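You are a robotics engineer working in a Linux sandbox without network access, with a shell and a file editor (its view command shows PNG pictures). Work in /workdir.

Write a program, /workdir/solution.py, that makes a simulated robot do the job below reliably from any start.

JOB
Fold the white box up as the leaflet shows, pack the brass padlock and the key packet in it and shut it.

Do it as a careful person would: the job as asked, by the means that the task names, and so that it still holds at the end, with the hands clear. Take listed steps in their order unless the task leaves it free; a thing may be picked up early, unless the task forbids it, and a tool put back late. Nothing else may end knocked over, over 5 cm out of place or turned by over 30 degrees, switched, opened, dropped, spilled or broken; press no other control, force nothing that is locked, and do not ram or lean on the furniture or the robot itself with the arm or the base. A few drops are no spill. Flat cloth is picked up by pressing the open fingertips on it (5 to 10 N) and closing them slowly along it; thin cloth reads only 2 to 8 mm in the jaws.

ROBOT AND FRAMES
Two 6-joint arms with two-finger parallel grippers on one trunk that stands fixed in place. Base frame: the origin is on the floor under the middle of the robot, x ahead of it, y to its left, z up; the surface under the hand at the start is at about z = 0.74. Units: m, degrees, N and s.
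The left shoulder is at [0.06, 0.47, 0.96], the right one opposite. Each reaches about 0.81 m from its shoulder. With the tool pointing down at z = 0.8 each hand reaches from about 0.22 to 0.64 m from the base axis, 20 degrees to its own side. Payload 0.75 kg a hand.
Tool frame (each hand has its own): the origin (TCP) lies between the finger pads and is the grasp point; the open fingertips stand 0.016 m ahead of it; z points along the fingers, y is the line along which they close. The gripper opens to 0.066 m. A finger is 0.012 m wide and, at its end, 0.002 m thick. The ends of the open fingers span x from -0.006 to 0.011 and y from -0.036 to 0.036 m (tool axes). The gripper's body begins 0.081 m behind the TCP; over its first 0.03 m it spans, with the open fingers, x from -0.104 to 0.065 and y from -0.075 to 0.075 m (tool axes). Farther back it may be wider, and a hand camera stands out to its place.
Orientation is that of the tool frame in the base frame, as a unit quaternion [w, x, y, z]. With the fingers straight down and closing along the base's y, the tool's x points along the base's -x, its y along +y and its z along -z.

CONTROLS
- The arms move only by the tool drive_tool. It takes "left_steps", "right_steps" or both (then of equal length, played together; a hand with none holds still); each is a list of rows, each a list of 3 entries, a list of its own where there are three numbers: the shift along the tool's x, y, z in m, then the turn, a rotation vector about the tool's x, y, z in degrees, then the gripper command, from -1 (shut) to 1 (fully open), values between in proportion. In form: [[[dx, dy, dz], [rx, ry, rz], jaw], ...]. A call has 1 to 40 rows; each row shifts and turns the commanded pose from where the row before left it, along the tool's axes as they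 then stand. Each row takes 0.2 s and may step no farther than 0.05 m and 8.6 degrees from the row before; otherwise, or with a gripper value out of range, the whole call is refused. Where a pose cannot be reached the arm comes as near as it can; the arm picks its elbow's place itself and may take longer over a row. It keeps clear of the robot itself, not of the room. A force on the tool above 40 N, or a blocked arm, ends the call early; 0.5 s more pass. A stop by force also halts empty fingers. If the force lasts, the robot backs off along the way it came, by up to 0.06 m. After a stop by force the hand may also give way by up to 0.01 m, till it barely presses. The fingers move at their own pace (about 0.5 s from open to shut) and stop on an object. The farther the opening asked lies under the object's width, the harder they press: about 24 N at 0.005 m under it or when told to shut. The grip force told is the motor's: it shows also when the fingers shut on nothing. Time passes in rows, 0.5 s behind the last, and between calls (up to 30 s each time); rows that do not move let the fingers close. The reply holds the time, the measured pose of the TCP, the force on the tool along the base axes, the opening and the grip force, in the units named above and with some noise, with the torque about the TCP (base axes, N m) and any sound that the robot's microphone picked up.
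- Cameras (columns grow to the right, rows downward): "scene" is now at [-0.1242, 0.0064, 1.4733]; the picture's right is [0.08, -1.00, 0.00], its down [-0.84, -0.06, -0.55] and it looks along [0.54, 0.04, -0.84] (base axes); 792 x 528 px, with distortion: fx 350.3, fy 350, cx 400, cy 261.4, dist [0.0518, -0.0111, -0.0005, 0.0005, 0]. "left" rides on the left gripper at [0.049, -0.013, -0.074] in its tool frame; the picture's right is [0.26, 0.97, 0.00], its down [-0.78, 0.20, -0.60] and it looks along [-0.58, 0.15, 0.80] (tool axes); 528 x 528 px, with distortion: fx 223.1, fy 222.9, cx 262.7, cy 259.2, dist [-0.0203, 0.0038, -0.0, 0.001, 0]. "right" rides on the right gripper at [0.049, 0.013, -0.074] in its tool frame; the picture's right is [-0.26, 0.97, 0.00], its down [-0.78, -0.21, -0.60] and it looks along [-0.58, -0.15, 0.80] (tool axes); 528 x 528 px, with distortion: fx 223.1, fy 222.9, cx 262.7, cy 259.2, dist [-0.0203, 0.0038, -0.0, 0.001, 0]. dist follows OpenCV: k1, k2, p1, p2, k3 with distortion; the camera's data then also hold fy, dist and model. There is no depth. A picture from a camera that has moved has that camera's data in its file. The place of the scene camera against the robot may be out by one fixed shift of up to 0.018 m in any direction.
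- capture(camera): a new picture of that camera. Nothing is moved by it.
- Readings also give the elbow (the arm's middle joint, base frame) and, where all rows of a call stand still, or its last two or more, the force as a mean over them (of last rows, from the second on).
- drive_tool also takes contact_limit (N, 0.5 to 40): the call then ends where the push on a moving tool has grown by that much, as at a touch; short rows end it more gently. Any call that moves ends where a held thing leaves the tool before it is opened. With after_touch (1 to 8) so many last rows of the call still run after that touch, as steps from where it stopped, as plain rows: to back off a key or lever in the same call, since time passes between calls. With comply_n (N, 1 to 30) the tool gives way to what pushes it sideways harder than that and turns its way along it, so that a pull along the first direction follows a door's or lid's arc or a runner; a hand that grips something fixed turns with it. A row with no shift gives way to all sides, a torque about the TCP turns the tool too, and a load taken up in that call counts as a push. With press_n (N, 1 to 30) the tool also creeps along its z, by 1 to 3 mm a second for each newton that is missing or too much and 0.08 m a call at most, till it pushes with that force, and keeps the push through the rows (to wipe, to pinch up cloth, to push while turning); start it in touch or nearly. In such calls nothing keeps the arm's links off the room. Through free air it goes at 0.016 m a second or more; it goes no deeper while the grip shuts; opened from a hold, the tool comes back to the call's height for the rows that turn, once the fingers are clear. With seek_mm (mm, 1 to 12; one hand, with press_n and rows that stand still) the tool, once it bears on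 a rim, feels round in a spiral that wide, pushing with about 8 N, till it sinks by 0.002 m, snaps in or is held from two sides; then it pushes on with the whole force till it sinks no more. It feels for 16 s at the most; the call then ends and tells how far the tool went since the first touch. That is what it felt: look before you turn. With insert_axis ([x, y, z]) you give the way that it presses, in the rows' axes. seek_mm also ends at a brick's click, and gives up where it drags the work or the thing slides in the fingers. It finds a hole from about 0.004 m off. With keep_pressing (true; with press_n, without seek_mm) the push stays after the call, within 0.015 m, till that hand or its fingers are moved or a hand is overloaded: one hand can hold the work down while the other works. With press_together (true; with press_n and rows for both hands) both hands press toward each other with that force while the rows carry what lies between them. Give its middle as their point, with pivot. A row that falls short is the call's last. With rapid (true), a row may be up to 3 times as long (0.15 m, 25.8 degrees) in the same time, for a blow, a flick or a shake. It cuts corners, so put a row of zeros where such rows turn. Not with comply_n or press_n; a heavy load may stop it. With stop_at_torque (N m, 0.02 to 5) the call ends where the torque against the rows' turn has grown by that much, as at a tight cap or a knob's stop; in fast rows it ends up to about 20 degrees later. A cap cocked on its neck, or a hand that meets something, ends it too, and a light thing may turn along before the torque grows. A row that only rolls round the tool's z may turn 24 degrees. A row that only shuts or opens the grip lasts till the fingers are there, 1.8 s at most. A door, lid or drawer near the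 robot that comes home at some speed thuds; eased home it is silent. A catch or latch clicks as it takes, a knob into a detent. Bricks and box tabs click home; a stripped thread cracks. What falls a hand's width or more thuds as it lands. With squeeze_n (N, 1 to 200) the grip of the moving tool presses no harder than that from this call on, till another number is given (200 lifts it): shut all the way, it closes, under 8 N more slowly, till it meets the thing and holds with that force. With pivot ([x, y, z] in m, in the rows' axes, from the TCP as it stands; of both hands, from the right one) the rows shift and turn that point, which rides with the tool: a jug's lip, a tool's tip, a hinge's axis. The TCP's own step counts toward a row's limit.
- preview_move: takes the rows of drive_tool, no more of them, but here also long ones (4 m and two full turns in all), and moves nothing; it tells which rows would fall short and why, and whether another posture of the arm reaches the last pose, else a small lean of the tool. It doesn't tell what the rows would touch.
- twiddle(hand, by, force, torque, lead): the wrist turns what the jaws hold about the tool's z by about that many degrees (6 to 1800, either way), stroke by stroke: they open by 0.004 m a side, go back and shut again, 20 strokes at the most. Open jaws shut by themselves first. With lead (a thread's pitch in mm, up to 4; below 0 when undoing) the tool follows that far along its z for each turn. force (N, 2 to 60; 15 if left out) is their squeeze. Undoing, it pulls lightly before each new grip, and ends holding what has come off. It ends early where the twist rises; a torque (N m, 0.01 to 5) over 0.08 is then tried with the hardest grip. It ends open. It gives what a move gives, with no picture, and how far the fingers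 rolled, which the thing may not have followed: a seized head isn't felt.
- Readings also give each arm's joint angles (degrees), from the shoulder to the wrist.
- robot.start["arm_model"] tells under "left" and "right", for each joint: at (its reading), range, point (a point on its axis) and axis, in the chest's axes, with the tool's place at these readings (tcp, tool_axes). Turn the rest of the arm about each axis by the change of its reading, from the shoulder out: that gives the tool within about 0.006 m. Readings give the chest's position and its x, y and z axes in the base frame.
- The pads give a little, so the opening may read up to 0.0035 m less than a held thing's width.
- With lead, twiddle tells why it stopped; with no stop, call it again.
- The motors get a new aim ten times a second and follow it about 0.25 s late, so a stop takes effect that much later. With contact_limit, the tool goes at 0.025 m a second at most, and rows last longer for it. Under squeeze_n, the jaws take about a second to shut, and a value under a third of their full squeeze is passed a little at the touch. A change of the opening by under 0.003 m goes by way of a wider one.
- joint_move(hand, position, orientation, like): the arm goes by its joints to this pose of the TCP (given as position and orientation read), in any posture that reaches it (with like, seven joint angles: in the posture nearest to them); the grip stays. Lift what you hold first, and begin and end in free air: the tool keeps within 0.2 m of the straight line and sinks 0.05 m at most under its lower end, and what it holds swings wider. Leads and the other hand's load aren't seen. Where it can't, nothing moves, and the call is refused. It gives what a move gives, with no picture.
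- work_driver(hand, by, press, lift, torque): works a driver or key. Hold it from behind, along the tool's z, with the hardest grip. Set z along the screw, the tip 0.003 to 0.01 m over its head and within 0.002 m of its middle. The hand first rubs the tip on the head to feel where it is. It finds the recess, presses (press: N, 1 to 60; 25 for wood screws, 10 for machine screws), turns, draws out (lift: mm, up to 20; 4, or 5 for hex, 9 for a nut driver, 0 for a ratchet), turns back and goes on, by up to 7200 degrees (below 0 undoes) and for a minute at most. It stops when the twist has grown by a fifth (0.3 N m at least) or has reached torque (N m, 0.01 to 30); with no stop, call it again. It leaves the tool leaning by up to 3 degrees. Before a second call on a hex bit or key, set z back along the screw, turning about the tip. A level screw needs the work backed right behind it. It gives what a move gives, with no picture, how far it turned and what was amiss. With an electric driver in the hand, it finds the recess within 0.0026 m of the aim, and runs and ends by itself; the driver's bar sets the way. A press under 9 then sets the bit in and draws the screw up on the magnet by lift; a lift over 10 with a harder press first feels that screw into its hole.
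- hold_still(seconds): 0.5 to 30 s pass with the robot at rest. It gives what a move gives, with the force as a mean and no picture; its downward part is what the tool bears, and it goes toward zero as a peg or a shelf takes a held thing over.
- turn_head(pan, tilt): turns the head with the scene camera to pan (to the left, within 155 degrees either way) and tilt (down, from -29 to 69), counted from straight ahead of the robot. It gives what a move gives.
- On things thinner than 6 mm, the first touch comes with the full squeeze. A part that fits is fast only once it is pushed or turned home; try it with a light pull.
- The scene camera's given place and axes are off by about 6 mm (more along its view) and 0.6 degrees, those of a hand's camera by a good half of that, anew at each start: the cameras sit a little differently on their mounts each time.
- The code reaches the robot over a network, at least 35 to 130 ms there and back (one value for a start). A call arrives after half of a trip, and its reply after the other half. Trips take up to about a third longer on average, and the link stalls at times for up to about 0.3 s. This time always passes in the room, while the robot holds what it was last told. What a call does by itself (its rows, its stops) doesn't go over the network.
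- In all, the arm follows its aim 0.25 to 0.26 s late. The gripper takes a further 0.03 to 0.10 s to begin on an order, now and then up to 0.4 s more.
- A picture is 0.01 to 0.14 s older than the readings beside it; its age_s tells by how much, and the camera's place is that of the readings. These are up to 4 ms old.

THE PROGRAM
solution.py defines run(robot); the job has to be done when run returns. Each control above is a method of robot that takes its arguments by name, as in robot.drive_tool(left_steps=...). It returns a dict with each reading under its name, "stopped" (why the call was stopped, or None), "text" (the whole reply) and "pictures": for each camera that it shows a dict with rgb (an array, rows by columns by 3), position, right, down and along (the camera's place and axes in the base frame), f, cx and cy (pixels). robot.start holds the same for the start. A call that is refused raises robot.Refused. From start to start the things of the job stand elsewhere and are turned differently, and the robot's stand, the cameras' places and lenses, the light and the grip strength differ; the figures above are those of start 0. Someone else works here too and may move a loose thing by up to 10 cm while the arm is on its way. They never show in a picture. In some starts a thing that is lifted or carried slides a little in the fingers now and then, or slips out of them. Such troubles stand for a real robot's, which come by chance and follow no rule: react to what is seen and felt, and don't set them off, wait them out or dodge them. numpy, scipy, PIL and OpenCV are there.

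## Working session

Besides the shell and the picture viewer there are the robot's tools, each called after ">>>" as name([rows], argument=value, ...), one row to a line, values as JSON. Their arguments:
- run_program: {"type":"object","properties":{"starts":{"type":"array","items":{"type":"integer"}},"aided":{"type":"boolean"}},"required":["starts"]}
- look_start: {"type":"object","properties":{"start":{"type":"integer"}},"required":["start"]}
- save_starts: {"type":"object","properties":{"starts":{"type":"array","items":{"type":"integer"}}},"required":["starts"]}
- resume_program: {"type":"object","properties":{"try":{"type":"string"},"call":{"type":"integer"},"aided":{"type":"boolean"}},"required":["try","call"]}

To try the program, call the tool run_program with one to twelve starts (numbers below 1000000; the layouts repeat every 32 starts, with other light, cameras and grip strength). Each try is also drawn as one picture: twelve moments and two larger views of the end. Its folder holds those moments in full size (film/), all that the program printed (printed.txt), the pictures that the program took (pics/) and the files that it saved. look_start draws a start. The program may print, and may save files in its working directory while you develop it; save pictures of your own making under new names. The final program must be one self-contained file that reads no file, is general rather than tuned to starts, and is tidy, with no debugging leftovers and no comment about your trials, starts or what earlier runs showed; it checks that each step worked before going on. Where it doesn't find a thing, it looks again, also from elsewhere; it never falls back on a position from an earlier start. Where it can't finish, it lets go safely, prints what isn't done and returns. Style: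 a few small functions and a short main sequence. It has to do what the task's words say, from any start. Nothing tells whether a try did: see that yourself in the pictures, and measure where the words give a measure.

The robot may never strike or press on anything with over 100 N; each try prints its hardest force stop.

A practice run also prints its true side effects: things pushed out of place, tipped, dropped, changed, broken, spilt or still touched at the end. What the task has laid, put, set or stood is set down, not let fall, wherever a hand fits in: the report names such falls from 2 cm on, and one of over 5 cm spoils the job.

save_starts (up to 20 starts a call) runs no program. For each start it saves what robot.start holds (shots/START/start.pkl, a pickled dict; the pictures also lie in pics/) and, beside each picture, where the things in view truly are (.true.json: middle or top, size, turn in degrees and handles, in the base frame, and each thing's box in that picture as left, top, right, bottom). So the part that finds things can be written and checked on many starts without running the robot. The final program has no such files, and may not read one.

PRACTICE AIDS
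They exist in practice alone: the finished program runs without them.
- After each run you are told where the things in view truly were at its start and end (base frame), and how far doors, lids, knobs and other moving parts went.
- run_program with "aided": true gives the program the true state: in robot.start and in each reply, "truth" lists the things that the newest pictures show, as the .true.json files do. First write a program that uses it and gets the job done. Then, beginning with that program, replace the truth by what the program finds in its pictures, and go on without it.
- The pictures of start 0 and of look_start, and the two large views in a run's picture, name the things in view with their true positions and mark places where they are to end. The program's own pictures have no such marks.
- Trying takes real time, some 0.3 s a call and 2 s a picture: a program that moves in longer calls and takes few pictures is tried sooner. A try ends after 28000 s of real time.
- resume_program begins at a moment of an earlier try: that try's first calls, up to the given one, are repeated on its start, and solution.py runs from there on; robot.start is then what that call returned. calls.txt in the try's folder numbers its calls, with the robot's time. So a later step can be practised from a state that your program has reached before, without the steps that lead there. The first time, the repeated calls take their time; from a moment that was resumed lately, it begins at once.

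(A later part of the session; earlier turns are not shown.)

```bash
cd /workdir; cat dev/core.py
```

```text
import copy
import itertools

import cv2
import numpy as np
from scipy.ndimage import gaussian_filter, map_coordinates
from scipy.optimize import least_squares
from scipy.spatial.distance import cdist
from scipy.spatial.transform import Rotation

X, Y, Z = np.eye(3)
MM = 0.001
TABLE = 0.74
OPEN = 0.066


class Trouble(Exception):
    pass


class Slipped(Trouble):
    """A move ended because the jaws lost what they had between them."""


# ---------------------------------------------------------------- geometry

def unit(v):
    return np.asarray(v, float) / np.linalg.norm(v)


def spin(vector):
    """Rotation matrix of a rotation vector in degrees."""
    return cv2.Rodrigues(np.radians(np.asarray(vector, float)))[0]


def rot(axis, degrees):
    return spin(np.asarray(axis, float) * degrees)


def turn_between(A, B):
    return Rotation.from_matrix(A.T @ B).as_rotvec(degrees=True)


def frame(z, y):
    """Tool axes with the fingers along z, closing along y."""
    z = unit(z)
    y = unit(y - z * np.dot(y, z))
    return np.column_stack([np.cross(y, z), y, z])


def sind(a):
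    return np.sin(np.radians(a))


def cosd(a):
    return np.cos(np.radians(a))


def heading(a):
    return np.array([cosd(a), sind(a)])


def atand(y, x):
    return np.degrees(np.arctan2(y, x))


# ---------------------------------------------------------------- the arms

SHOULDER = {'left': np.array([0.06, 0.47, 0.96]), 'right': np.array([0.06, -0.47, 0.96])}
JOINT_SIGN = {'left': np.array([-1, 1, 1, -1, 1, -1]), 'right': np.ones(6)}
UPPER, BEND, FORE, HAND = 0.3059, 11.15, 0.3, 0.2
LOWEST, HIGHEST = np.array([-170, -100, 5, -140, 12, -170]), np.array([170, 70, 170, 140, 124, 170])
GAIN = np.array([1.3, 5.2, 4.2, 1.0, 1.4, 0.6])     # N m per degree of lag
FLIP = np.array([[0., 0, 1], [0, 1, 0], [-1, 0, 0]])


def links(name, q):
    """Joint axes, a point on each, and the tool's pose."""
    A = rot(Z, q[0])
    elbow = SHOULDER[name] + A @ rot(Y, q[1] + BEND) @ Z * UPPER
    F = A @ rot(Y, q[1] + q[2] - 90)
    G = F @ rot(X, q[3])
    R = G @ rot(Y, q[4]) @ rot(X, q[5]) @ FLIP
    wrist = elbow + F[:, 0] * FORE
    axes = np.array([Z, A[:, 1], A[:, 1], F[:, 0], G[:, 1], R[:, 2]])
    return axes, np.array([SHOULDER[name], SHOULDER[name], elbow, wrist, wrist, wrist]), wrist + R[:, 2] * HAND, R


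def fk(name, q):
    return links(name, q)[2:]


def ik(name, p, R):
    w = p - R[:, 2] * HAND - SHOULDER[name]
    d = np.linalg.norm(w)
    if not 0.1 < d < UPPER + FORE - 0.001:
        return None
    azimuth, rise = atand(w[1], w[0]), atand(w[2], np.hypot(w[0], w[1]))
    a = np.degrees(np.arccos((UPPER ** 2 + d * d - FORE ** 2) / (2 * UPPER * d)))
    b = np.degrees(np.arccos((FORE ** 2 + d * d - UPPER ** 2) / (2 * FORE * d)))
    M = (rot(Z, azimuth) @ rot(Y, b - rise)).T @ R @ FLIP.T
    return np.array([azimuth, 90 - rise - a - BEND, a + b + BEND, atand(M[1, 0], -M[2, 0]),
                     np.degrees(np.arccos(np.clip(M[0, 0], -1, 1))), atand(M[0, 1], M[0, 2])])


def fingertip(R, gap, finger):
    """The lowest corner of a fingertip (finger -1 or 1; 0 is midway), in tool axes."""
    return np.array([3.85 * MM - 5 * MM * np.clip(R[2, 0] / 0.08, -1, 1), finger * gap / 2, 16.3 * MM])


class Pose:
    """Where a fingertip is, how the tool stands, the jaw's gap, how much farther it is told to shut, and the push."""

    def __init__(self, tip, R, gap=0.0, finger=0, bite=0.0, push=(0, 0, 0)):
        self.tip, self.R, self.gap, self.finger = np.array(tip, float), R, gap, finger
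        self.bite, self.push = bite, np.array(push, float)

    def but(self, **changes):
        return Pose(**{**vars(self), **changes})

    def shifted(self, by, **changes):
        return self.but(tip=self.tip + by, **changes)

    def tcp(self):
        return self.tip - self.R @ fingertip(self.R, self.gap, self.finger)

    def about(self, finger):
        """The same pose, told by another finger."""
        return self.but(tip=self.tcp() + self.R @ fingertip(self.R, self.gap, finger), finger=finger)

    def toward(self, other, t):
        mix = {k: getattr(self, k) * (1 - t) + getattr(other, k) * t for k in ('tip', 'gap', 'bite', 'push')}
        return self.but(R=self.R @ spin(turn_between(self.R, other.R) * t), **mix)


# Balls (x, y, z, radius in tool axes) that cover the hand behind its fingers.
BALLS = np.array([[0, 55, -98, 22], [0, -55, -98, 22], [0, 0, -105, 36], [-78, 0, -98, 28], [44, 0, -88, 25],
                  [0, 0, -150, 40], [0, 0, -200, 40], [0, 0, -45, 26]]) * MM


def balls(*poses):
    return np.vstack([np.c_[pose.tcp() + BALLS[:, :3] @ pose.R.T, BALLS[:, 3]] for pose in poses])


def strain(arm, poses, rims=None, others=None):
    """How near these poses come to the arm's limits, the table, the robot's plate, given points and the other hand's poses.

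    Under 1 is within bounds."""
    joints = [ik(arm.name, pose.tcp(), pose.R) for pose in poses]
    if any(q is None for q in joints):
        return 9
    q, hand = np.array(joints), balls(*poses)
    centres, radii = hand[:, :3], hand[:, 3]
    reach = max(np.linalg.norm(pose.tcp() - pose.R[:, 2] * HAND - SHOULDER[arm.name]) for pose in poses)
    parts = [(reach - 0.47) / 0.11, 1 - np.minimum(q - LOWEST, HIGHEST - q).min() / 25, np.ptp(q, axis=0).max() / 200,
             1 - ((centres[:, 2] - radii).min() - TABLE - 0.005) / 0.03,
             1 - (np.maximum(centres[:, 0] - 0.175, centres[:, 2] - 0.845) - radii).min() / 0.04]
    if rims is not None:
        body = hand[np.arange(len(hand)) % len(BALLS) < len(BALLS) - 1]
        parts.append(1 - (cdist(body[:, :3], rims) - body[:, 3:]).min() / 0.04)
    if others:
        other = balls(*others)
        parts.append(1 - ((cdist(centres, other[:, :3]) - radii[:, None] - other[:, 3]).min() - 0.01) / 0.05)
    strain.parts = np.round(parts, 2)
    return max(parts)


class Arm:
    def __init__(self, robot, name):
        self.robot, self.name, self.outward = robot, name, Y * np.sign(SHOULDER[name][1])
        self.errors = np.zeros(15)      # joint offsets, tool turn, tool shift and base shift that the readings lack
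        self.read(robot.start)
        self.pose = Pose(Z, np.eye(3), min(self.opening, OPEN))
        self.take_measured()

    def true(self, q, errors=None):
        e = self.errors if errors is None else errors
        p, R = fk(self.name, q + e[:6])
        R = R @ spin(e[6:9])
        return p + (R @ e[9:12] + e[12:]) * MM, R

    def joints(self, pose):
        e = self.errors
        q = ik(self.name, pose.tcp() - (pose.R @ e[9:12] + e[12:]) * MM, pose.R @ spin(e[6:9]).T)
        if q is None:
            raise Trouble(f'a pose is out of the {self.name} arm\'s reach')
        return q - e[:6]

    def read(self, reply):
        name = self.name
        self.read_pose = np.array(reply[name + '_position']), Rotation.from_quat(np.roll(reply[name + '_orientation'], -1)).as_matrix()
        q = np.delete(reply[name + '_joint angles'], 2) * JOINT_SIGN[name]
        finer = ik(name, *self.read_pose)
        self.read_q = finer if finer is not None and np.abs(finer - q).max() < 1 else q
        self.opening, self.grip = reply[name + '_opening'], reply[name + '_finger_force']
        self.force = np.array(reply[name + '_contact_force'])

    def measured(self):
        p, R = self.true(self.read_q)
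        return self.pose.but(tip=p + R @ fingertip(R, self.opening, self.pose.finger), R=R, gap=self.opening)

    def take_measured(self):
        """Go on from where the arm has stopped."""
        self.aim, self.q, self.sense, self.load, self.adrift = self.read_pose, self.read_q, np.zeros(6), np.zeros(3), True
        self.pose = self.measured().but(push=(0, 0, 0), gap=self.pose.gap)

    def row(self, q, pose):
        """A row that brings the joints to q, allowing for their sag, their friction and the push."""
        self.sense = np.clip(self.sense + 8 * (q - self.q), -1, 1)
        axes, points, p, R = links(self.name, q)
        tip = p + R @ fingertip(R, pose.gap, pose.finger)
        lever = np.linalg.norm(((points[3] + tip) / 2 - points[0])[:2]) - 0.345
        sag = np.array([0, -0.87 - 2.9 * lever, -0.3, 0, 0, 0])
        play = np.array([0.1, 0.67 + lever, 0.35, 0.2, 0.35, 0.3])
        aim = fk(self.name, q + sag + play * self.sense + np.cross(axes, tip - points) @ (pose.push + self.load) / GAIN)
        row = [(self.aim[1].T @ (aim[0] - self.aim[0])).tolist(), turn_between(self.aim[1], aim[1]).tolist(),
               float(np.clip((pose.gap - pose.bite) / (OPEN / 2) - 1, -1, 1))]
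        self.aim, self.q, self.pose = aim, q, pose
        return row

    def line(self, poses, step=0.02, turn=5):
        """Rows that take the fingertip straight from pose to pose."""
        rows = []
        for goal in poses:
            start = self.pose.about(goal.finger)
            n = max(np.linalg.norm(goal.tip - start.tip) / step, np.linalg.norm(turn_between(start.R, goal.R)) / turn,
                    np.linalg.norm(goal.push - start.push) / 6, abs(goal.gap - start.gap) * abs(goal.finger) / 0.012, 1)
            n = int(np.ceil(n - 0.01))
            for pose in (start.toward(goal, (i + 1) / n) for i in range(n)):
                rows.append(self.row(self.joints(pose), pose))
        return rows

    def swing(self, goal):
        """Rows that go by the joints, through free air."""
        q0, q1 = self.q, self.joints(goal)
        for n in itertools.count(1):
            way = [q0 + (q1 - q0) * i / n for i in range(n + 1)]
            tools = [fk(self.name, q) for q in way]
            if all(np.linalg.norm(a[0] - b[0]) < 0.09 and np.linalg.norm(turn_between(a[1], b[1])) < 16
                   for a, b in zip(tools, tools[1:])):
                return [self.row(q, goal) for q in way[1:]]

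    def home(self, goal):
        """A joint move, which also fixes where the commanded pose is."""
        q = self.joints(goal)
        p, R = fk(self.name, q)
        reply = self.robot.joint_move(hand=self.name, position=p.tolist(), orientation=np.roll(Rotation.from_matrix(R).as_quat(), 1).tolist(),
                                      like=np.insert(q * JOINT_SIGN[self.name], 2, 0).tolist())
        self.read(reply)
        self.take_measured()
        self.aim, self.adrift = (p, R), False

    def stiffen(self, share=0.7, most=14):
        """Push harder by a share of the force that keeps the fingertip from its place."""
        axes, points, p, R = links(self.name, self.q)
        levers = np.cross(axes, self.pose.tip - points)
        self.load = self.load + share * np.linalg.solve(levers.T @ (levers / np.degrees(GAIN)[:, None]), self.pose.tip - self.measured().tip)
        self.load *= most / max(most, np.linalg.norm(self.load))

    def back_off(self):
        """Rows that take the hand up and away by eye, from wherever it has stopped."""
        p, R = self.aim
        steps = [Z * 0.02] * int(np.clip((TABLE + 0.17 - p[2]) / 0.02, 0, 8)) + [self.outward * 0.025] * (3 if p @ self.outward < 0.15 else 0)
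        return [[(R.T @ step).tolist(), [0, 0, 0], self.opening_command()] for step in [Z * 0, Z * 0] + steps]

    def opening_command(self):
        return float(np.clip(max(self.pose.gap, self.opening + 0.02 * (self.grip > 2)) / (OPEN / 2) - 1, -1, 1))

    def go(self, *poses, step=0.02, turn=5, **options):
        return drive({self: self.line(poses, step, turn)}, **options)


def drive(plans, **options):
    """Play the rows of one or both arms."""
    n = max(map(len, plans.values()))
    plans = {arm: rows + [[[0, 0, 0], [0, 0, 0], rows[-1][2]]] * (n - len(rows)) for arm, rows in plans.items()}
    robot = next(iter(plans)).robot
    for i in range(0, n, 40):
        steps = {arm.name + '_steps': rows[i:i + 40] for arm, rows in plans.items()}
        rapid = any(np.linalg.norm(r[0]) > 0.049 or np.linalg.norm(r[1]) > 8.5 for rows in steps.values() for r in rows)
        reply = robot.drive_tool(**steps, **options, **({'rapid': True} if rapid else {}))
        for arm in plans:
            arm.read(reply)
        if reply['stopped'] or 'out of reach' in reply['text']:
            first = next(iter(plans))
            for arm in (first, first.other):
                arm.read(reply)
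                arm.take_measured()
            why = str(reply['stopped'] or 'out of reach')
            raise (Slipped if 'left the tool' in why else Trouble)('the arms were stopped: ' + why)
```

```bash
cd /workdir; cat dev/ops.py
```

```text
# ---------------------------------------------------------------- moves

def easiest(arm, options, way=lambda option: option, rims=None, others=None, upright=0.3):
    """The option whose way (a list of poses) strains the arm least and, where that is little, leans and turns least."""
    def cost(option):
        poses = way(option)
        return (max(strain(arm, poses[::max(1, len(poses) // 4)] + poses[-1:], rims, others), 0.5)
                + upright * np.arccos(min(1, -poses[0].R[2, 2])) + np.linalg.norm(turn_between(arm.pose.R, poses[0].R)) / 3000)
    best = min(options, key=cost)
    PLAN.append('%s%.2f' % (arm.name[0], strain(arm, way(best), rims, others)) + ('' if strain.parts.max() < 0.9 else str(strain.parts)))
    return best


def travel(*moves, clear=0.1):
    """Take each (arm, pose) there through free air. A hand that has to turn does so on its own side."""
    plans = {}
    for arm, goal in moves:
        arm.load = np.zeros(3)
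        here, there = (pose.shifted(Z * max(0, TABLE + clear - pose.tip[2]), push=(0, 0, 0)) for pose in (arm.pose, goal))
        turns = np.linalg.norm(turn_between(here.R, there.R)) > 30
        away, back = (pose.shifted(arm.outward * turns * np.clip(0.14 - pose.tip @ arm.outward, 0, 0.1)) for pose in (here, there))
        plans[arm] = arm.line([here, away], step=0.035) + arm.swing(back) + arm.line([there], step=0.035) + arm.line([goal], step=0.025)
    drive(plans)


def regain(arms):
    """After a stop: take both hands out of the work and fix where they are told to be."""
    for attempt in range(3):
        try:
            drive({arm: arm.back_off() for arm in arms}, squeeze_n=200)
            break
        except Trouble:
            pass
    for arm in arms:
        arm.home(arm.measured().but(push=(0, 0, 0)))


def leaning(lean, toward, jaws):
    """Tool axes with the fingers down, the hand leaning toward a bearing, and the jaws closing along another."""
    return rot(rot(Z, toward) @ Y, lean) @ frame(-Z, rot(Z, jaws) @ X)


def hold_down(arm, places, rims, way):
    """Pin the card with the shut fingertips on one of these places, while the other hand comes to the start of its way."""
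    to = SHOULDER[arm.name] - places[0]
    pose = easiest(arm, (Pose(place, leaning(lean, toward, toward + jaws)) for place in places for lean in (25, 35, 45)
                         for toward in atand(to[1], to[0]) + np.array([-40, -20, 0, 20, 40]) for jaws in (0, 90, 180, 270)),
                   lambda pose: [pose], rims, way[::3] + way[-1:], 0.1)
    travel((arm, pose.shifted(Z * 0.012)), (arm.other, way[0]))
    arm.go(pose, pose.but(push=-18 * Z), step=0.006)


def braced(arm, poses, step=0.01, most=22):
    """One hand goes through these poses while the other, which pins the card, leans against its push."""
    plans = {arm: [], arm.other: []}
    down = min(most, 28 - np.linalg.norm(arm.other.force) - arm.other.pose.push[2])
    for pose in poses:
        plans[arm] += arm.line([pose], step)
        pin = arm.other.pose.but(push=[*pose.push[:2] * -0.5, -down])
        plans[arm.other] += arm.other.line([pin] * (len(plans[arm]) - len(plans[arm.other])))
    drive(plans)


class Across:
    """Poses with the jaws across a crease. Places are in mm and pushes in N, as (outward, upward) from the crease."""

    def __init__(self, place, out, flip, lean):
        self.place, self.out, self.flip, self.plane = place, out, flip, np.column_stack([out, Z])
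        self.axis, self.R = np.cross(out, Z), rot(out, lean) @ frame(-Z, -out * flip)

    def __call__(self, tip, roll=-6, push=(0, 0), gap=66, bite=0):
        """The pose of the outer fingertip."""
        return Pose(self.place + self.plane @ tip * MM, rot(self.axis, roll) @ self.R, gap * MM, -self.flip, bite * MM, self.plane @ push)

    def inner(self, *place):
        """The pose of the inner fingertip."""
        return self(*place).but(finger=self.flip)

    def moved(self, by):
        other = copy.copy(self)
        other.place = self.place + by
        return other

    def tip(self, arm):
        return (arm.measured().tip - self.place) @ self.plane / MM

    def nudge(self, length, force):
        """Down on the table beside a flap, and against its edge."""
        return [self((length + 10, 14)), self((length + 10, -1.5)), self((length + 9, -1.5), push=(0, -4)),
                self((length, -1.5), push=(-4, -4)), self((length, -1.5), push=(-force, -4))]

    def sweep(self, lengths, width, angles, force=7):
        """The finger's pad lifts a flap by its edge, slips under it and takes it over with its tip.

        Of a double crease the outer one gives way while the pad overhangs, and the inner one after that."""
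        poses = []
        for a in angles:
            roll = np.interp(a, (32, 46, 76, 86), (-6, 12, 12, -10)) if len(lengths) > 1 else -6
            slipped, link = np.interp(a, (35, 80), (0, 11)), np.interp(a, (0, 32, 82, 180), (0, 16, 16, 114))
            edge = sum(lengths[:-1]) * heading(link) + lengths[-1] * heading(a) + 1.5 * heading(a - 90)
            bending = width * np.interp(a / len(lengths), (0, 13, 150), (0, 0.95, 1.2)) / (sum(lengths) - slipped)
            push = bending * heading(a + 90) - np.interp(a, (45, 80), (force, 1)) * heading(a)
            poses.append(self(edge - slipped * heading(max(a, 90 + roll)), roll, push))
        return poses


def acrosses(places, out, leans=range(-40, 41, 10)):
    return [Across(place, out, flip, lean) for place in places for flip in (1, -1) for lean in leans]


def crease(arm, box, places, out, lengths, width, top, pins, extra=0, seconds=4):
    """While the other hand pins the blank, fold a flap far over, so that it springs back to upright.

    A slow first stroke, aimed at the pin, leaves the flap's edge a little off the table, so that the next gets a sure hold."""
    def way(at):
        return at.nudge(length, 0)[:2] + at.sweep(lengths, width, np.linspace(20, top, 5))

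    def beside(at, pin):
        return at.moved(at.axis * 0.85 * ((pin - at.place) @ at.axis))
    length, first = sum(lengths), 12 + 13 * len(lengths)
    at = easiest(arm, acrosses(places, out), lambda at: way(beside(at, pins[0]))[:3] + way(at), box.rims(),
                 [Pose(pins[0], leaning(40, 90 * arm.other.outward[1], 0))])
    hold_down(arm.other, pins, box.rims(), way(beside(at, pins[0]))[:3] + way(at) + [way(at)[-1].shifted(-out * 0.03)])
    for force in (13, 15, 16):
        aimed = beside(at, arm.other.pose.tip)
        braced(arm, aimed.nudge(length, force))
        off = np.clip(aimed.tip(arm)[0] + 1 - length, -8, 5)
        at, aimed = at.moved(out * off * MM), aimed.moved(out * off * MM)
        for part in np.array_split(np.arange(2, first + 0.1, len(lengths)), 1):
            braced(arm, aimed.sweep(lengths, width, part, force))
            BRIEF.append('(%.0f %s)' % (np.linalg.norm(aimed.tip(arm)) - length, moved()))
        braced(arm, aimed.sweep(lengths, width, [first], 2) + aimed.nudge(length, 0)[:1] + at.nudge(length, width / 18) + at.sweep(lengths, width, np.linspace(6, first + 6, 6), width / 18))
        BRIEF.append('off %.0f 2nd(%.0f %s) %s' % (off, np.linalg.norm(at.tip(arm)) - length, moved(), where()))
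        if np.linalg.norm(at.tip(arm)) > length - 9:
            break
        braced(arm, at.sweep(lengths, width, [first], 0))
    else:
        print(' '.join(BRIEF)); BRIEF.clear()
        raise Trouble('a flap would not lift')
    poses = at.sweep(lengths, width, np.arange(top, first + 9, -8)[::-1])
    for part in np.array_split(poses, 2 if VERBOSE[0] and len(lengths) > 1 else 1):
        braced(arm, part)
        BRIEF.append('%s %s' % (moved(), at.tip(arm).round()))
    for push in np.arange(5, extra + 1, 3):
        if np.linalg.norm(arm.force) < 32 and atand(*at.tip(arm)[::-1]) < top + 2:
            arm.go(poses[-1].but(push=poses[-1].push - Z * push))
    for _ in range(2 * (top > 150)):
        arm.stiffen()
        arm.go(poses[-1])
        BRIEF.append('%s %s' % (moved(), at.tip(arm).round()))
    arm.robot.hold_still(seconds=seconds)
    arm.load = np.zeros(3)
    BRIEF.append('held %s tip %s F%s %s' % (moved(), at.tip(arm).round(), arm.force.round(), arm.pose.push.round()))
    back = [pose.but(push=(0, 0, 0)) for pose in at.sweep(lengths, width, top * np.array([0.92, 0.8, 0.7, 0.58]))]
    braced(arm, back + [back[-1].shifted(out * 0.015 + Z * 0.02)], 0.02)
    print(' '.join(BRIEF)); BRIEF.clear()


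def raise_side(arm, box, side):
    toward = np.sign(box.y @ arm.outward)
    crease(arm, box, [box(86.5 * side, y * toward, 1.5) for y in (35, 50)], box.x * side, [53], 137, 148,
           [box(-20 * side, -y * toward, 3) for y in (15, 25)], 23, 10)


def wall_grip(box, side, along, flip, lean):
    """A pose with the open jaws round a standing side."""
    out = box.x * side
    return Pose(box(87 * side, along, 28), rot(out, lean) @ frame(-Z, out * flip), 0.046)


def gripped(pose):
    return pose.but(gap=CARD, bite=0.01)


def slide(arm, box, side, goal):
    """Take a standing side and slide the blank to the goal."""
    here, there = easiest(arm, ([wall_grip(b, side, along, flip, lean) for b in (box, goal)]
                                for along in (-30, 0, 30) for flip in (1, -1) for lean in range(-40, 41, 10)))
    travel((arm, here))
    arm.go(*[gripped(here)] * 3, gripped(there), step=0.012, turn=3, squeeze_n=200)
    arm.go(there, there, there.shifted(Z * 0.06))


def fold_ear(arm, box, side, end, gap):
    """While the other hand holds the side, one finger takes its ear round, and the jaws pinch it to this gap."""
    def way(flip, lean):
        R = rot(box.x, -lean * end) @ frame(-Z, -box.x * side * flip)
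        return [Pose(box((86.5 - u) * side, (68.3 + v) * end, 36), R, g * MM, flip) for u, v, g in (
            (-36, 30, 0), (-8, 36, 0), (14, 36, 24), (32, 22, 52), (38, 0, 52), (36, -18, 52), (25 + gap / 2, -32, 52), (gap - 1.5, -32, gap))]
    grips = [wall_grip(box, side, -12 * end, flip, lean * end * side) for flip in (1, -1) for lean in (25, 30, 35, 40)]
    poses = easiest(arm, (way(flip, lean) for flip in (1, -1) for lean in (20, 25, 30, 35)), others=grips[2:3])
    grip = easiest(arm.other, grips, lambda grip: [grip], others=poses)
    travel((arm.other, grip), (arm, poses[0]))
    arm.other.go(*[gripped(grip)] * 3, squeeze_n=200)
    arm.go(*poses[1:-1], step=0.012)
    show('swept', arm)
    arm.go(poses[-1])
    arm.robot.hold_still(seconds=3)
    show('pinched', arm)
    arm.go(*poses[-2:-6:-1], step=0.015)
    arm.other.go(grip, grip)


def crease_inner(arm, box, top=64):
    crease(arm, box, [box(0, -124.7, 1.5)], -box.y, [6.8, 51.1], 170, top, [box(0, y, 3) for y in (35, 50)], 0, 0.5)


def sliding(arm, poses):
    """A braced move in which card slides between the jaws, so that it goes on where it is taken for a lost hold."""
    for way in (poses, poses[-1:], poses[-1:]):
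        try:
            return braced(arm, way, 0.01, 16)
        except Slipped:
            pass


def roll_in(arm, box):
    """One finger stands the front wall up and rolls the inner wall over the ears. The other backs it until the tabs click."""
    def way(at):
        poses = [at.inner((128, 14), -42, (0, 0), 0), at.inner((122, 3), -42, (0, 0), 0), at.inner((104, 3), -42, (-3, 0), 0)]
        poses += [at.inner(far * heading(a), -42, 1.8 * heading(a + 90) - pull * heading(a), gap) for a, far, pull, gap in (
            (15, 102, 3, 0), (30, 98, 2, 0), (50, 94, 1, 0), (70, 91, 0, 0), (88, 89, 0, 20), (106, 88, 0, 44))]
        poses += [at.inner((0, 53) + far * heading(a), roll, 4 * heading(a + 90), gap) for a, far, roll, gap in ((135, 40, -38, 56), (152, 43, -30, 52))]
        return poses + [at((1.5, z), roll, push, gap) for z, roll, push, gap in (
            (44, -22, (-5, -2), 47), (42, -11, (-4, -3), 43), (39, -3, (-3, -4), 43), (32, 0, (-3, -5), 43), (9, 1, (-3, -5), 43))]
    poses = easiest(arm, map(way, acrosses([box(0, -71.6, 1.5)], -box.y, (-10, 0, 10))), others=[arm.other.pose])
    travel((arm, poses[0]))
    braced(arm, poses[1:13], 0.01, 16)
    sliding(arm, poses[13:])
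    show('down', arm)
    last = poses[-1].about(0)
    tight = last.but(tip=box(0, -68.2, 11), gap=0.01, bite=0.01, push=2 * Z)
    sliding(arm, [last.but(push=Z * 0)] + [last.toward(tight, t).but(bite=0.008) for t in (0.25, 0.5, 0.75)] + [tight])
    show('tight', arm)
    for squeeze, way in ((200, [tight] * 6), (5, [tight.but(push=(0, 0, 0))] * 2), (5, [tight.shifted(-Z * 0.003, push=-3 * Z), tight.shifted(-Z * 0.006, push=-4 * Z)]), (3, [tight.shifted(-Z * 0.006, push=-4 * Z)] * 3)):
        arm.go(*way, step=0.001, squeeze_n=squeeze)
        print(squeeze, TR['T']['now'], TR['I']['now'], state(arm), where())
    free = tight.but(gap=0.024, bite=0, push=(0, 0, 0))
    arm.go(free, free, free.shifted(Z * 0.06), squeeze_n=200)
    show('free', arm)
    top = free.but(tip=box(0, -66.5, 58), gap=0)
    arm.go(top.shifted(Z * 0.012), top.shifted(Z * 0.012))
    for push in (0, 8, 16, 22):
        arm.go(top.but(push=-push * Z), top.but(push=-push * Z)); show('press', arm, ['F', 'T', 'I'])
    arm.go(top, top.shifted(Z * 0.02)); show('off', arm, ['F', 'T', 'I'])


def crease_wing(arm, box, side, top=160):
    crease(arm, box, [box(82 * side, 224, 1.5)], box.x * side, [44.6], 119, top, [box(-25 * side, y, 3) for y in (178, 184)])


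def crease_flap(arm, box, top=112):
    crease(arm, box, [box(0, 257.5, 1.5)], box.y, [44.1], 155, top, [box(0, y, 3) for y in (150, 160)], 0, 1)


def raise_lid(arm, box):
    """The shut fingers take the lid up by its end until the back wall stands."""
    def way(at):
        return [at.inner((232, 14), -40, (0, 0), 0), at.inner((228, -0.5), -40, (0, 0), 0), at.inner((188, -1.5), -40, (-5, -2), 0)] + [
            at.inner(far * heading(a), -40, 1.2 * heading(a + 90) - pull * heading(a), 0) for a, far, pull in (
                (4, 187, 5), (12, 185, 4), (24, 181, 3), (38, 175, 2), (52, 168, 1), (66, 160, 0), (80, 155, 0), (95, 152, 0))]
    poses = easiest(arm, map(way, acrosses([box(0, 71.6, 1.5)], box.y, (-20, -10, 0, 10, 20))))
    hold_down(arm.other, [box(0, y, 3) for y in (0, 10)], box.rims(), poses)
    for i, j in ((1, 3), (3, 4), (4, 5), (5, 7), (7, 9), (9, 11)):
        braced(arm, poses[i:j], 0.015, 16)
        show('b%d' % j, arm)
    braced(arm, [pose.but(push=(0, 0, 0)) for pose in poses[-2:-5:-1]] + [poses[-4].shifted(box.y * 0.05, push=(0, 0, 0))], 0.025, 16)


def shut_lid(arm, box):
    """One hand brings the lid over and backs the box, while the other pushes the flap in behind the front wall."""
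    def way(at):
        start = box.bends['back'] + box.bends['lid']
        poses = [at.inner(130 * heading(start - 15), -40, (0, 0), 0)]
        poses += [at.inner(120 * heading(a), -40, 1.5 * heading(a + 90), 0) for a in np.linspace(start - 5, 95, 4)]
        poses += [at.inner((0, 53) + far * heading(a), roll, 3 * heading(a + 90), gap) for a, far, roll, gap in (
            (115, 60, -40, 40), (135, 54, -40, 62), (152, 52, -36, 62))]
        return poses + [at.inner((0, 53) + 52 * heading(180 - up) + 1.5 * heading(90 - up), -14 - up * 0.8, push * heading(270 - up), 56) for up, push in (
            (25, 4), (25, 8), (17, 9), (9, 9), (0, 10))]

    def pusher(at):
        return [at.inner((12, 22), -45, (0, 0), 0), at.inner((1.5, 22), -45, (0, 0), 0)] + [
            at((u, 57.5), 0, (-push, 0), 0).but(finger=0) for u, push in ((45, 0), (10, 2), (-9, 4))]
    poses = easiest(arm, map(way, acrosses([box(0, 71.6, 1.5)], box.y, (-20, -10, 0, 10))))
    at = easiest(arm.other, acrosses([box(0, -71.6, 1.5)], -box.y, (-20, -10, 0, 10, 20)), pusher, others=poses[-6:])
    stop = [at.inner((14, 22), -45, (0, 0), 0), at.inner((1.5, 22), -45, (0, 0), 0)]
    travel((arm, poses[0]), (arm.other, stop[0]))
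    arm.other.go(stop[1])
    for i, j in ((1, 5), (5, 6), (6, 7), (7, 8), (8, 9)):
        arm.go(*poses[i:j], step=0.012)
        show('s%d' % j, arm)
    arm.stiffen()
    arm.go(poses[8]); show('s9', arm)
    push = [at.inner((u, 57.5), -22, (-push, 0), 0) for u, push in ((45, 0), (10, 2), (0, 3), (-10, 4))]
    arm.other.go(stop[0].shifted(-box.y * 0.035), push[0], push[1]); show('p1', arm.other)
    drive({arm: arm.line([poses[9]] * 2), arm.other: arm.other.line(push[2:3], 0.006)}); show('p2', arm.other)
    arm.other.go(push[3], step=0.006); show('p3', arm.other)
    arm.go(poses[10], step=0.003); show('d17', arm)
    arm.go(poses[11], step=0.003); show('d9', arm)
    arm.other.go(push[1].shifted(Z * 0.005), push[0].shifted(Z * 0.02)); show('away', arm.other)
    arm.go(poses[12], step=0.003); show('d0', arm)
    top = at.inner((-22, 54.5), -22, (0, -10), 0)
    arm.other.go(top.shifted(Z * 0.03, push=(0, 0, 0)), top, top); show('press', arm.other)
    arm.robot.hold_still(seconds=5)
    arm.load = np.zeros(3)
    arm.go(arm.pose.shifted(Z * 0.01 + box.y * 0.005, push=(0, 0, 0)), arm.pose.shifted(Z * 0.07, push=(0, 0, 0))); show('off', arm)
    arm.other.go(top.shifted(Z * 0.005, push=(0, 0, 0)), top.shifted(Z * 0.06, push=(0, 0, 0)), step=0.008); show('off', arm.other)


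def grasps(place, yaw):
    """Poses with the open jaws round a thing, closing along a bearing."""
    for flip, lean in itertools.product((0, 180), range(-40, 41, 10)):
        jaw = rot(Z, yaw + flip) @ X
        yield Pose([place[0], place[1], TABLE + 0.004], rot(jaw, lean) @ frame(-Z, jaw), OPEN), flip, lean
```

```bash
cd /workdir; cat dev/box.py dev/dbg.py dev/h5.py dev/h1.py
```

```text
# ---------------------------------------------------------------- the box

CARD = 3 * MM


def mirrored(half):
    return half + [(-x, y) for x, y in reversed(half)]


# Each panel of the flat blank, in mm: the panel it hangs on, the way out across its crease, how far out that is, and its outline.
PANELS = {
    'floor': (None, (0, 0), 0, mirrored([(86.5, -71.6), (86.5, 71.6)])),
    'front': ('floor', (0, -1), 71.6, mirrored([(87, -124.7), (87, -71.6)])),
    'top': ('front', (0, -1), 124.7, mirrored([(85, -131.5), (85, -124.7)])),
    'inner': ('top', (0, -1), 131.5, mirrored([(30, -182.6), (31, -185.7), (64, -185.7), (65, -182.6), (82.5, -182.6), (84.6, -131.5)])),
    'back': ('floor', (0, 1), 71.6, mirrored([(86.5, 71.6), (86.5, 124.4)])),
    'lid': ('back', (0, 1), 124.4, mirrored([(82, 124.4), (82, 257.5)])),
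    'flap': ('lid', (0, 1), 257.5, mirrored([(77.5, 257.5), (65.5, 301.6)])),
}
for s in (1, -1):
    PANELS['side', s] = 'floor', (s, 0), 86.5, [(86.5 * s, -68.3), (139.5 * s, -68.3), (139.5 * s, 68.3), (86.5 * s, 68.3)]
    PANELS['wing', s] = 'lid', (s, 0), 82, [(x * s, y) for x, y in (
        (82, 131), (90, 132.5), (99, 138), (108, 148), (117, 161.5), (126.6, 180), (126.6, 232.7), (82, 250.4))]
    for e in (1, -1):
        PANELS['ear', s, e] = ('side', s), (0, e), 68.3, [(x * s, y * e) for x, y in (
            (89.5, 68.3), (137.6, 68.3), (137.6, 107.5), (128, 127.8), (89.5, 127.8))]


class Box:
    """Where the blank lies and how far each crease is bent. Its x runs across it and its y toward the lid."""

    def __init__(self, centre, yaw, bends=None):
        self.centre, self.yaw, self.bends = np.array([centre[0], centre[1], TABLE]), yaw, dict(bends or {})
        self.R = rot(Z, yaw)
        self.x, self.y = self.R[:, 0], self.R[:, 1]

    def __call__(self, x, y, z=0):
        """The place so many mm from the middle of the floor's underside."""
        return self.centre + self.R @ [x, y, z] * MM

    def placed(self):
        """For each panel, the turn and shift that take the middle of its card from the flat blank to the base frame."""
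        frames = {None: (self.R, self(0, 0, 1.5))}
        for name, (parent, out, far, _) in PANELS.items():
            R, t = frames[parent]
            bend, crease = rot((out[1], -out[0], 0), self.bends.get(name, 0)), np.array([*out, 0]) * far * MM
            frames[name] = R @ bend, t + R @ (crease - bend @ crease)
        return frames

    def on(self, panel, x, y, off=0, bends=()):
        """A place of the flat blank, so far off the card's outer face, where these bends would take it."""
        R, t = Box(self.centre, self.yaw, {**self.bends, **dict(bends)}).placed()[panel]
        return t + R @ [x, y, -1.5 - off] * MM

    def rims(self, but=()):
        """Points along the edges of the panels."""
        frames, points = self.placed(), []
        for name, (_, _, _, outline) in PANELS.items():
            flat = np.c_[outline, np.zeros(len(outline))] * MM
            along = np.vstack([flat + (np.roll(flat, 1, 0) - flat) * t for t in np.arange(5) / 5])
            points += [] if name in but else [along @ frames[name][0].T + frames[name][1]]
        return np.vstack(points)


import pickle
np.set_printoptions(suppress=True, linewidth=200)
SHORT = {'white box ' + k: v for k, v in {'right side': 'R', 'left side': 'L', 'right front ear': 'rf', 'left front ear': 'lf', 'right back ear': 'rb', 'left back ear': 'lb', 'front wall': 'F', 'wall top': 'T', 'inner wall': 'I', 'back wall': 'B', 'lid': 'lid', 'right lid wing': 'rw', 'left lid wing': 'lw', 'lid flap': 'flap'}.items()}
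TR, LOG = {}, []
class Spy:
    def __init__(s, robot): s.robot = robot; s.start = robot.start; s.Refused = robot.Refused; s.note(robot.start)
    def note(s, r):
        for t in r.get('truth', []): TR[SHORT.get(t['name'], t['name'])] = t
        TR['t'] = r.get('t', TR.get('t'))
    def __getattr__(s, k):
        def call(**kw):
            r = getattr(s.robot, k)(**kw); s.note(r); s.last = r
            ex = [l for l in r['text'].split('\n') if l and not l.startswith(('t:', 'left_', 'right_', 'chest', 'head pan', 'left joints', 'right joints', 'stops so far'))]
            if ex and k != 'capture': print('  !', r['t'], ' | '.join(ex)[:170])
            return r
        return call
def angles(keys=None): return ' '.join('%s=%.0f' % (k, TR[k]['now']) for k in (keys or SHORT.values()) if k in TR and (keys or abs(TR[k]['now']) > 1))
def where(): b = TR['white box']; return 't%.0f box %.0f %.0f %.0f %s t%s' % (TR['t'], b['centre'][0] * 1000, b['centre'][1] * 1000, b['centre'][2] * 1000, b['yaw'], b['tilt'])
def state(a):
    m = a.measured(); return '%s e%s r%s F%s g%.1f/%.0f' % (a.name[0], ((m.tip - a.pose.tip) * 1000).round().astype(int), (a.pose.R @ turn_between(a.pose.R, m.R)).round().astype(int), a.force.round().astype(int), a.opening * 1000, a.grip)
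def true_box():
    b = TR['white box']; Rb = rot(Z, b['yaw']); c = np.array([b['centre'][0], b['centre'][1], TABLE])
    return c, Rb
def which(robot):
    return {-10.2: 1, 25.3: 23, 18.9: 27}[min((-10.2, 25.3, 18.9), key=lambda v: abs(v - robot.start['head pan, tilt'][0]))]
def parked(a): s = 1 if a.name == 'left' else -1; return Pose([0.33, 0.4 * s, 0.95], frame(-Z, rot(Z, -15 * s) @ Y), OPEN)
def begin(robot, home=True):
    robot = Spy(robot); L, R = Arm(robot, 'left'), Arm(robot, 'right')
    L.other, R.other = R, L
    for a in (L, R):
        a.errors = np.array(CAL[which(robot), a.name]); a.take_measured()
        if home: a.home(parked(a))
    robot.capture(camera='scene')
    return robot, L, R

VERBOSE, SEEN = [True], {}
def show(t, arm, key=None):
    if key is None and VERBOSE[0]: key = [k for k in SHORT.values() if k in TR and abs(TR[k]['now'] - SEEN.get(k, 0)) > 1.5]; SEEN.update({k: TR[k]['now'] for k in key}); key = key or ['F']
    if not VERBOSE[0]: return
    w = where(); print(' ', t, w if w.split()[2:] != SEEN.get('w') else '', angles(key), state(arm)); SEEN['w'] = w.split()[2:]
KEYS = dict(R=('side', 1), L=('side', -1), rf=('ear', 1, -1), lf=('ear', -1, -1), rb=('ear', 1, 1), lb=('ear', -1, 1), F='front', T='top', I='inner', B='back', lid='lid', flap='flap', rw=('wing', 1), lw=('wing', -1))
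def see(robot):
    return Box(TR['white box']['centre'], TR['white box']['yaw'], {v: TR[k]['now'] for k, v in KEYS.items() if k in TR})
PLAN, DATA = [], []
def viewing(a, box):
    s = a.outward[1]
    return Pose([box.centre[0] - 0.03, box.centre[1] + 0.17 * s, 0.89], leaning(5, 90 * s, 180 if s < 0 else 0), OPEN)
def look(robot, L, R, tag='', shots=True):
    box = see(robot)
    travel(*((a, viewing(a, box)) for a in (L, R)))
    for a in (L, R):
        if a.adrift: a.home(a.pose)
    if shots:
        pics = {c: robot.capture(camera=c)['pictures'][c] for c in ('left', 'right', 'scene')}
        DATA.append(dict(tag=tag, pics=pics, q={a.name: a.read_q for a in (L, R)}, read={a.name: a.read_pose for a in (L, R)}, opening={a.name: a.opening for a in (L, R)}, truth=dict(TR)))
    print(tag, where(), angles(), ' '.join(PLAN)); PLAN.clear()
    return see(robot)
def run(robot):
    try: main(robot)
    except Trouble as e: print('TROUBLE', e, where(), angles(), ' '.join(PLAN))
    finally:
        if DATA: pickle.dump(DATA, open('data.pkl', 'wb'))
def resume(robot):
    robot, L, R = begin(robot, False)
    for a in (L, R): a.home(a.pose.shifted(Z * 0.01))
    return robot, L, R
def attempt(L, R, f, *a, **k):
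    try: f(*a, **k); return True
    except Trouble as e:
        print('TROUBLE', f.__name__, e, where(), angles()); regain((L, R)); return False
def move(robot, L, name, off, goal, high=0.03, up=0):
    t = TR[name]
    a, b = easiest(L, ([a, b] for a, f, l in grasps(t['centre'], t['yaw'] + off) for b, f2, l2 in grasps(goal, 0) if l == l2))
    travel((L, a))
    b = b.shifted(Z * up)
    L.go(*[a.but(gap=0.04, bite=0.04)] * 3, squeeze_n=200)
    L.go(a.but(gap=0.04, bite=0.04).shifted(Z * high), b.but(gap=0.04, bite=0.04).shifted(Z * high), b.but(gap=0.04, bite=0.04))
    L.go(b.but(gap=0.054), b.but(gap=0.054), b.but(gap=0.054).shifted(Z * 0.07))
BRIEF = []
def moved():
    key = [k for k in SHORT.values() if k in TR and abs(TR[k]['now'] - SEEN.get(k, 0)) > 1.5]; SEEN.update({k: TR[k]['now'] for k in key})
    return angles(key) if key else '-'
def main(robot):
    robot, L, R = resume(robot)
    box = see(robot)
    slide(L, box, 1, Box([0.385, 0.08], 180))
    box = look(robot, L, R, 'slid')
    crease_wing(R, box, 1)
    box = look(robot, L, R, 'rw')
    crease_wing(R, box, -1)
    box = look(robot, L, R, 'lw')
    crease_flap(R, box)
    box = look(robot, L, R, 'flap')
    raise_lid(R, box)
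    box = look(robot, L, R, 'lid')
def main(robot):
    robot, L, R = begin(robot)
    S = which(robot)
    for n, off, g in (('brass padlock', 0, (0.46, 0.27)), ('key packet', 90, (0.33, 0.27))):
        move(robot, L, n, off, g)
    box = look(robot, L, R, 'flat')
    attempt(L, R, raise_side, R, box, 1)
    box = look(robot, L, R, 'R')
    if TR['R']['now'] < 50 and TR['t']: return
    slide(R, box, 1, Box([0.385, -0.025], 180))
    box = look(robot, L, R, 'slid', False)
    attempt(L, R, raise_side, R, box, -1)
    box = look(robot, L, R, 'L')
    if TR['L']['now'] < 50 and TR['t']: return
    VERBOSE[0] = False
    for side in (1, -1):
        for arm, end in ((R, 1), (L, -1)):
            attempt(L, R, fold_ear, arm, see(robot), side, end, {1: 17, 23: 19, 27: 15}[S])
        box = look(robot, L, R, 'ears')
    VERBOSE[0] = True
    attempt(L, R, crease_inner, L, box)
    attempt(L, R, roll_in, L, see(robot))
    box = look(robot, L, R, 'front')
```

>>> resume_program(try="064_start23", call=128, aided=true)

```text
start 23: the program ran to its end; ended at 329 s after 24 calls; force stops 0; side effects: pk box lid is still touched; picture: runs/065_start23/film.png
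truly, at the start (base frame, m): white box middle [0.424, -0.049, 0.741], turned -173.0 degrees; brass padlock middle [0.382, 0.335, 0.748], turned -17.0 degrees; white box inside top [0.424, -0.051, 0.743], turned -173.0 degrees; key packet middle [0.422, 0.204, 0.748], turned -35.0 degrees; white box right side middle [0.312, -0.062, 0.741], turned to -0.0 degrees (shut 90.0, open 0.0); white box right front ear middle [0.3, 0.034, 0.741], turned to -0.0 degrees (shut 90.0, open 0.0); white box right back ear middle [0.323, -0.159, 0.741], turned to 0.0 degrees (shut 90.0, open 0.0); white box front wall middle [0.413, 0.048, 0.741], turned to -0.0 degrees (shut 90.0, open 0.0); white box back wall middle [0.436, -0.147, 0.741], turned to -0.0 degrees (shut 90.0, open 0.0); white box wall top middle [0.409, 0.078, 0.741], turned to -0.0 degrees (shut 90.0, open 0.0); white box inner wall middle [0.406, 0.107, 0.741], turned to -0.0 degrees (shut 90.0, open 0.0); white box left side middle [0.536, -0.036, 0.741], turned to -0.0 degrees (shut 90.0, open 0.0); white box right lid wing middle [0.345, -0.254, 0.741], turned to 0.0 degrees (shut 90.0, open 0.0); white box left front ear middle [0.525, 0.061, 0.741], turned to -0.0 degrees (shut 90.0, open 0.0); white box lid middle [0.446, -0.239, 0.741], turned to -0.0 degrees (shut 90.0, open 0.0); white box left back ear middle [0.548, -0.133, 0.741], turned to 0.0 degrees (shut 90.0, open 0.0)
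truly, at the end (base frame, m): white box middle [0.382, 0.08, 0.742], turned 180.0 degrees; brass padlock middle [0.457, 0.272, 0.748], turned 0.0 degrees; white box inside top [0.382, 0.078, 0.743], turned 180.0 degrees; key packet middle [0.328, 0.27, 0.748], turned -90.0 degrees; white box lid middle [0.381, -0.111, 0.741], turned to 0.2 degrees (shut 90.0, open 0.0); white box right lid wing middle [0.279, -0.114, 0.742], turned to 0.6 degrees (shut 90.0, open 0.0); white box back wall middle [0.382, -0.018, 0.742], turned to -0.2 degrees (shut 90.0, open 0.0); white box left lid wing middle [0.483, -0.115, 0.742], turned to 0.5 degrees (shut 90.0, open 0.0); white box lid flap middle [0.381, -0.2, 0.741], turned to 0.1 degrees (shut 90.0, open 0.0); white box left back ear middle [0.439, 0.011, 0.768], turned to 88.5 degrees (shut 90.0, open 0.0); white box right back ear middle [0.325, 0.012, 0.768], turned to 90.6 degrees (shut 90.0, open 0.0); white box left side middle [0.469, 0.079, 0.768], turned to 90.2 degrees (shut 90.0, open 0.0); white box right side middle [0.296, 0.08, 0.768], turned to 90.2 degrees (shut 90.0, open 0.0); white box inner wall middle [0.383, 0.145, 0.769], turned to 91.9 degrees (shut 90.0, open 0.0); white box wall top middle [0.383, 0.148, 0.795], turned to 87.3 degrees (shut 90.0, open 0.0); white box front wall middle [0.383, 0.152, 0.768], turned to 89.5 degrees (shut 90.0, open 0.0)
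truly, parts that move: white box right side turns from 90 (shut) to 0 (open) degrees: -0 at the start, -0 to 90.3 on the way, 90.2 at the end; white box right front ear turns from 90 (shut) to 0 (open) degrees: -0 at the start, -0 to 92.5 on the way, 89.6 at the end; white box right back ear turns from 90 (shut) to 0 (open) degrees: 0 at the start, 0 to 90.7 on the way, 90.6 at the end; white box front wall turns from 90 (shut) to 0 (open) degrees: -0 at the start, -0.1 to 90.5 on the way, 89.5 at the end; white box back wall turns from 90 (shut) to 0 (open) degrees: -0 at the start, -0.2 to 1.3 on the way, -0.2 at the end; white box wall top turns from 90 (shut) to 0 (open) degrees: -0 at the start, -0.1 to 97.4 on the way, 87.3 at the end; white box inner wall turns from 90 (shut) to 0 (open) degrees: -0 at the start, -0.2 to 110.2 on the way, 91.9 at the end; white box left side turns from 90 (shut) to 0 (open) degrees: -0 at the start, -0 to 90.3 on the way, 90.2 at the end
slid t280 box 383 80 742 180.0 t0 R=90 L=90 rf=90 lf=90 rb=91 lb=88 F=90 T=87 I=92 l0.47
(-24 R=90 L=90 rf=90 lf=90 rb=91 lb=88 F=90 T=87 I=92) off 5 2nd(-11 -) t299 box 383 80 742 180.0 t0 (-27 -) off 3 2nd(-13 -) t313 box 382 80 742 180.0 t0 (-26 -) off 0 2nd(-13 -) t327 box 382 80 742 180.0 t0
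TROUBLE a flap would not lift t328 box 382 80 742 180.0 t0 R=90 L=90 rf=90 lf=90 rb=91 lb=88 F=90 T=87 I=92 r0.72 l0.73
```

```bash
cd /workdir; ls runs/065_start23 runs/065_start23/film; tail -30 runs/065_start23/calls.txt | cut -c1-220; cat dev/mont.py
```

```text
runs/065_start23:
calls.txt
data.pkl
film
film.png
pics
printed.txt
solution.py

runs/065_start23/film:
00_205s.png
01_217s.png
02_229s.png
03_243s.png
04_257s.png
05_268s.png
06_268s.png
07_268s.png
08_280s.png
09_299s.png
10_317s.png
11_329s.png
123 261.1 s drive_tool
124 262.8 s drive_tool
125 267.3 s drive_tool
126 267.4 s capture
127 267.6 s capture
128 267.7 s capture
129 267.9 s capture
130 268.8 s joint_move
131 269.7 s joint_move
132 272.0 s drive_tool
133 275.3 s drive_tool
134 278.0 s drive_tool
135 279.9 s drive_tool
136 280.0 s capture
137 280.1 s capture
138 280.3 s capture
139 285.4 s drive_tool
140 287.0 s drive_tool
141 289.1 s drive_tool
142 294.6 s drive_tool
143 299.1 s drive_tool
144 300.2 s drive_tool
145 303.1 s drive_tool
146 308.6 s drive_tool
147 313.2 s drive_tool
148 314.3 s drive_tool
149 317.2 s drive_tool
150 322.7 s drive_tool
151 327.4 s drive_tool
152 328.5 s drive_tool
import sys, cv2, numpy as np, glob
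# usage: mont.py run cols scale n1 n2 ...   (hand pictures are turned upright)
run='runs/'+sys.argv[1] if '_' in sys.argv[1] else glob.glob(f'runs/{int(sys.argv[1]):03d}_*')[0]; cols=int(sys.argv[2]); sc=float(sys.argv[3])
fs=sorted(glob.glob(run+'/pics/*.png'),key=lambda f:(int(f.split('/')[-1].split('_')[0]),f))
sel=sys.argv[4:]
if sel and sel[0]=='last': fs=fs[-int(sel[1]):]
elif sel and sel[0]=='from': fs=[f for f in fs if int(f.split('/')[-1].split('_')[0])>=int(sel[1])][:int(sel[2]) if len(sel)>2 else 99]
elif sel: fs=[f for f in fs if int(f.split('/')[-1].split('_')[0]) in map(int,sel)]
ims=[]
for f in fs:
    im=cv2.imread(f)
    if 'scene' in f: im=cv2.resize(im[110:374,264:528],(528,528),interpolation=cv2.INTER_CUBIC)
    else: im=cv2.rotate(im,cv2.ROTATE_180)
    im=cv2.resize(im,None,fx=sc,fy=sc,interpolation=cv2.INTER_AREA if sc<1 else cv2.INTER_CUBIC)
    cv2.putText(im,f.split('/')[-1][:-4],(3,15),0,0.5,(0,255,255),1); ims.append(im)
while len(ims)%cols: ims.append(ims[0]*0)
cv2.imwrite('tmp/a.png',np.vstack([np.hstack(ims[i:i+cols]) for i in range(0,len(ims),cols)]))
```

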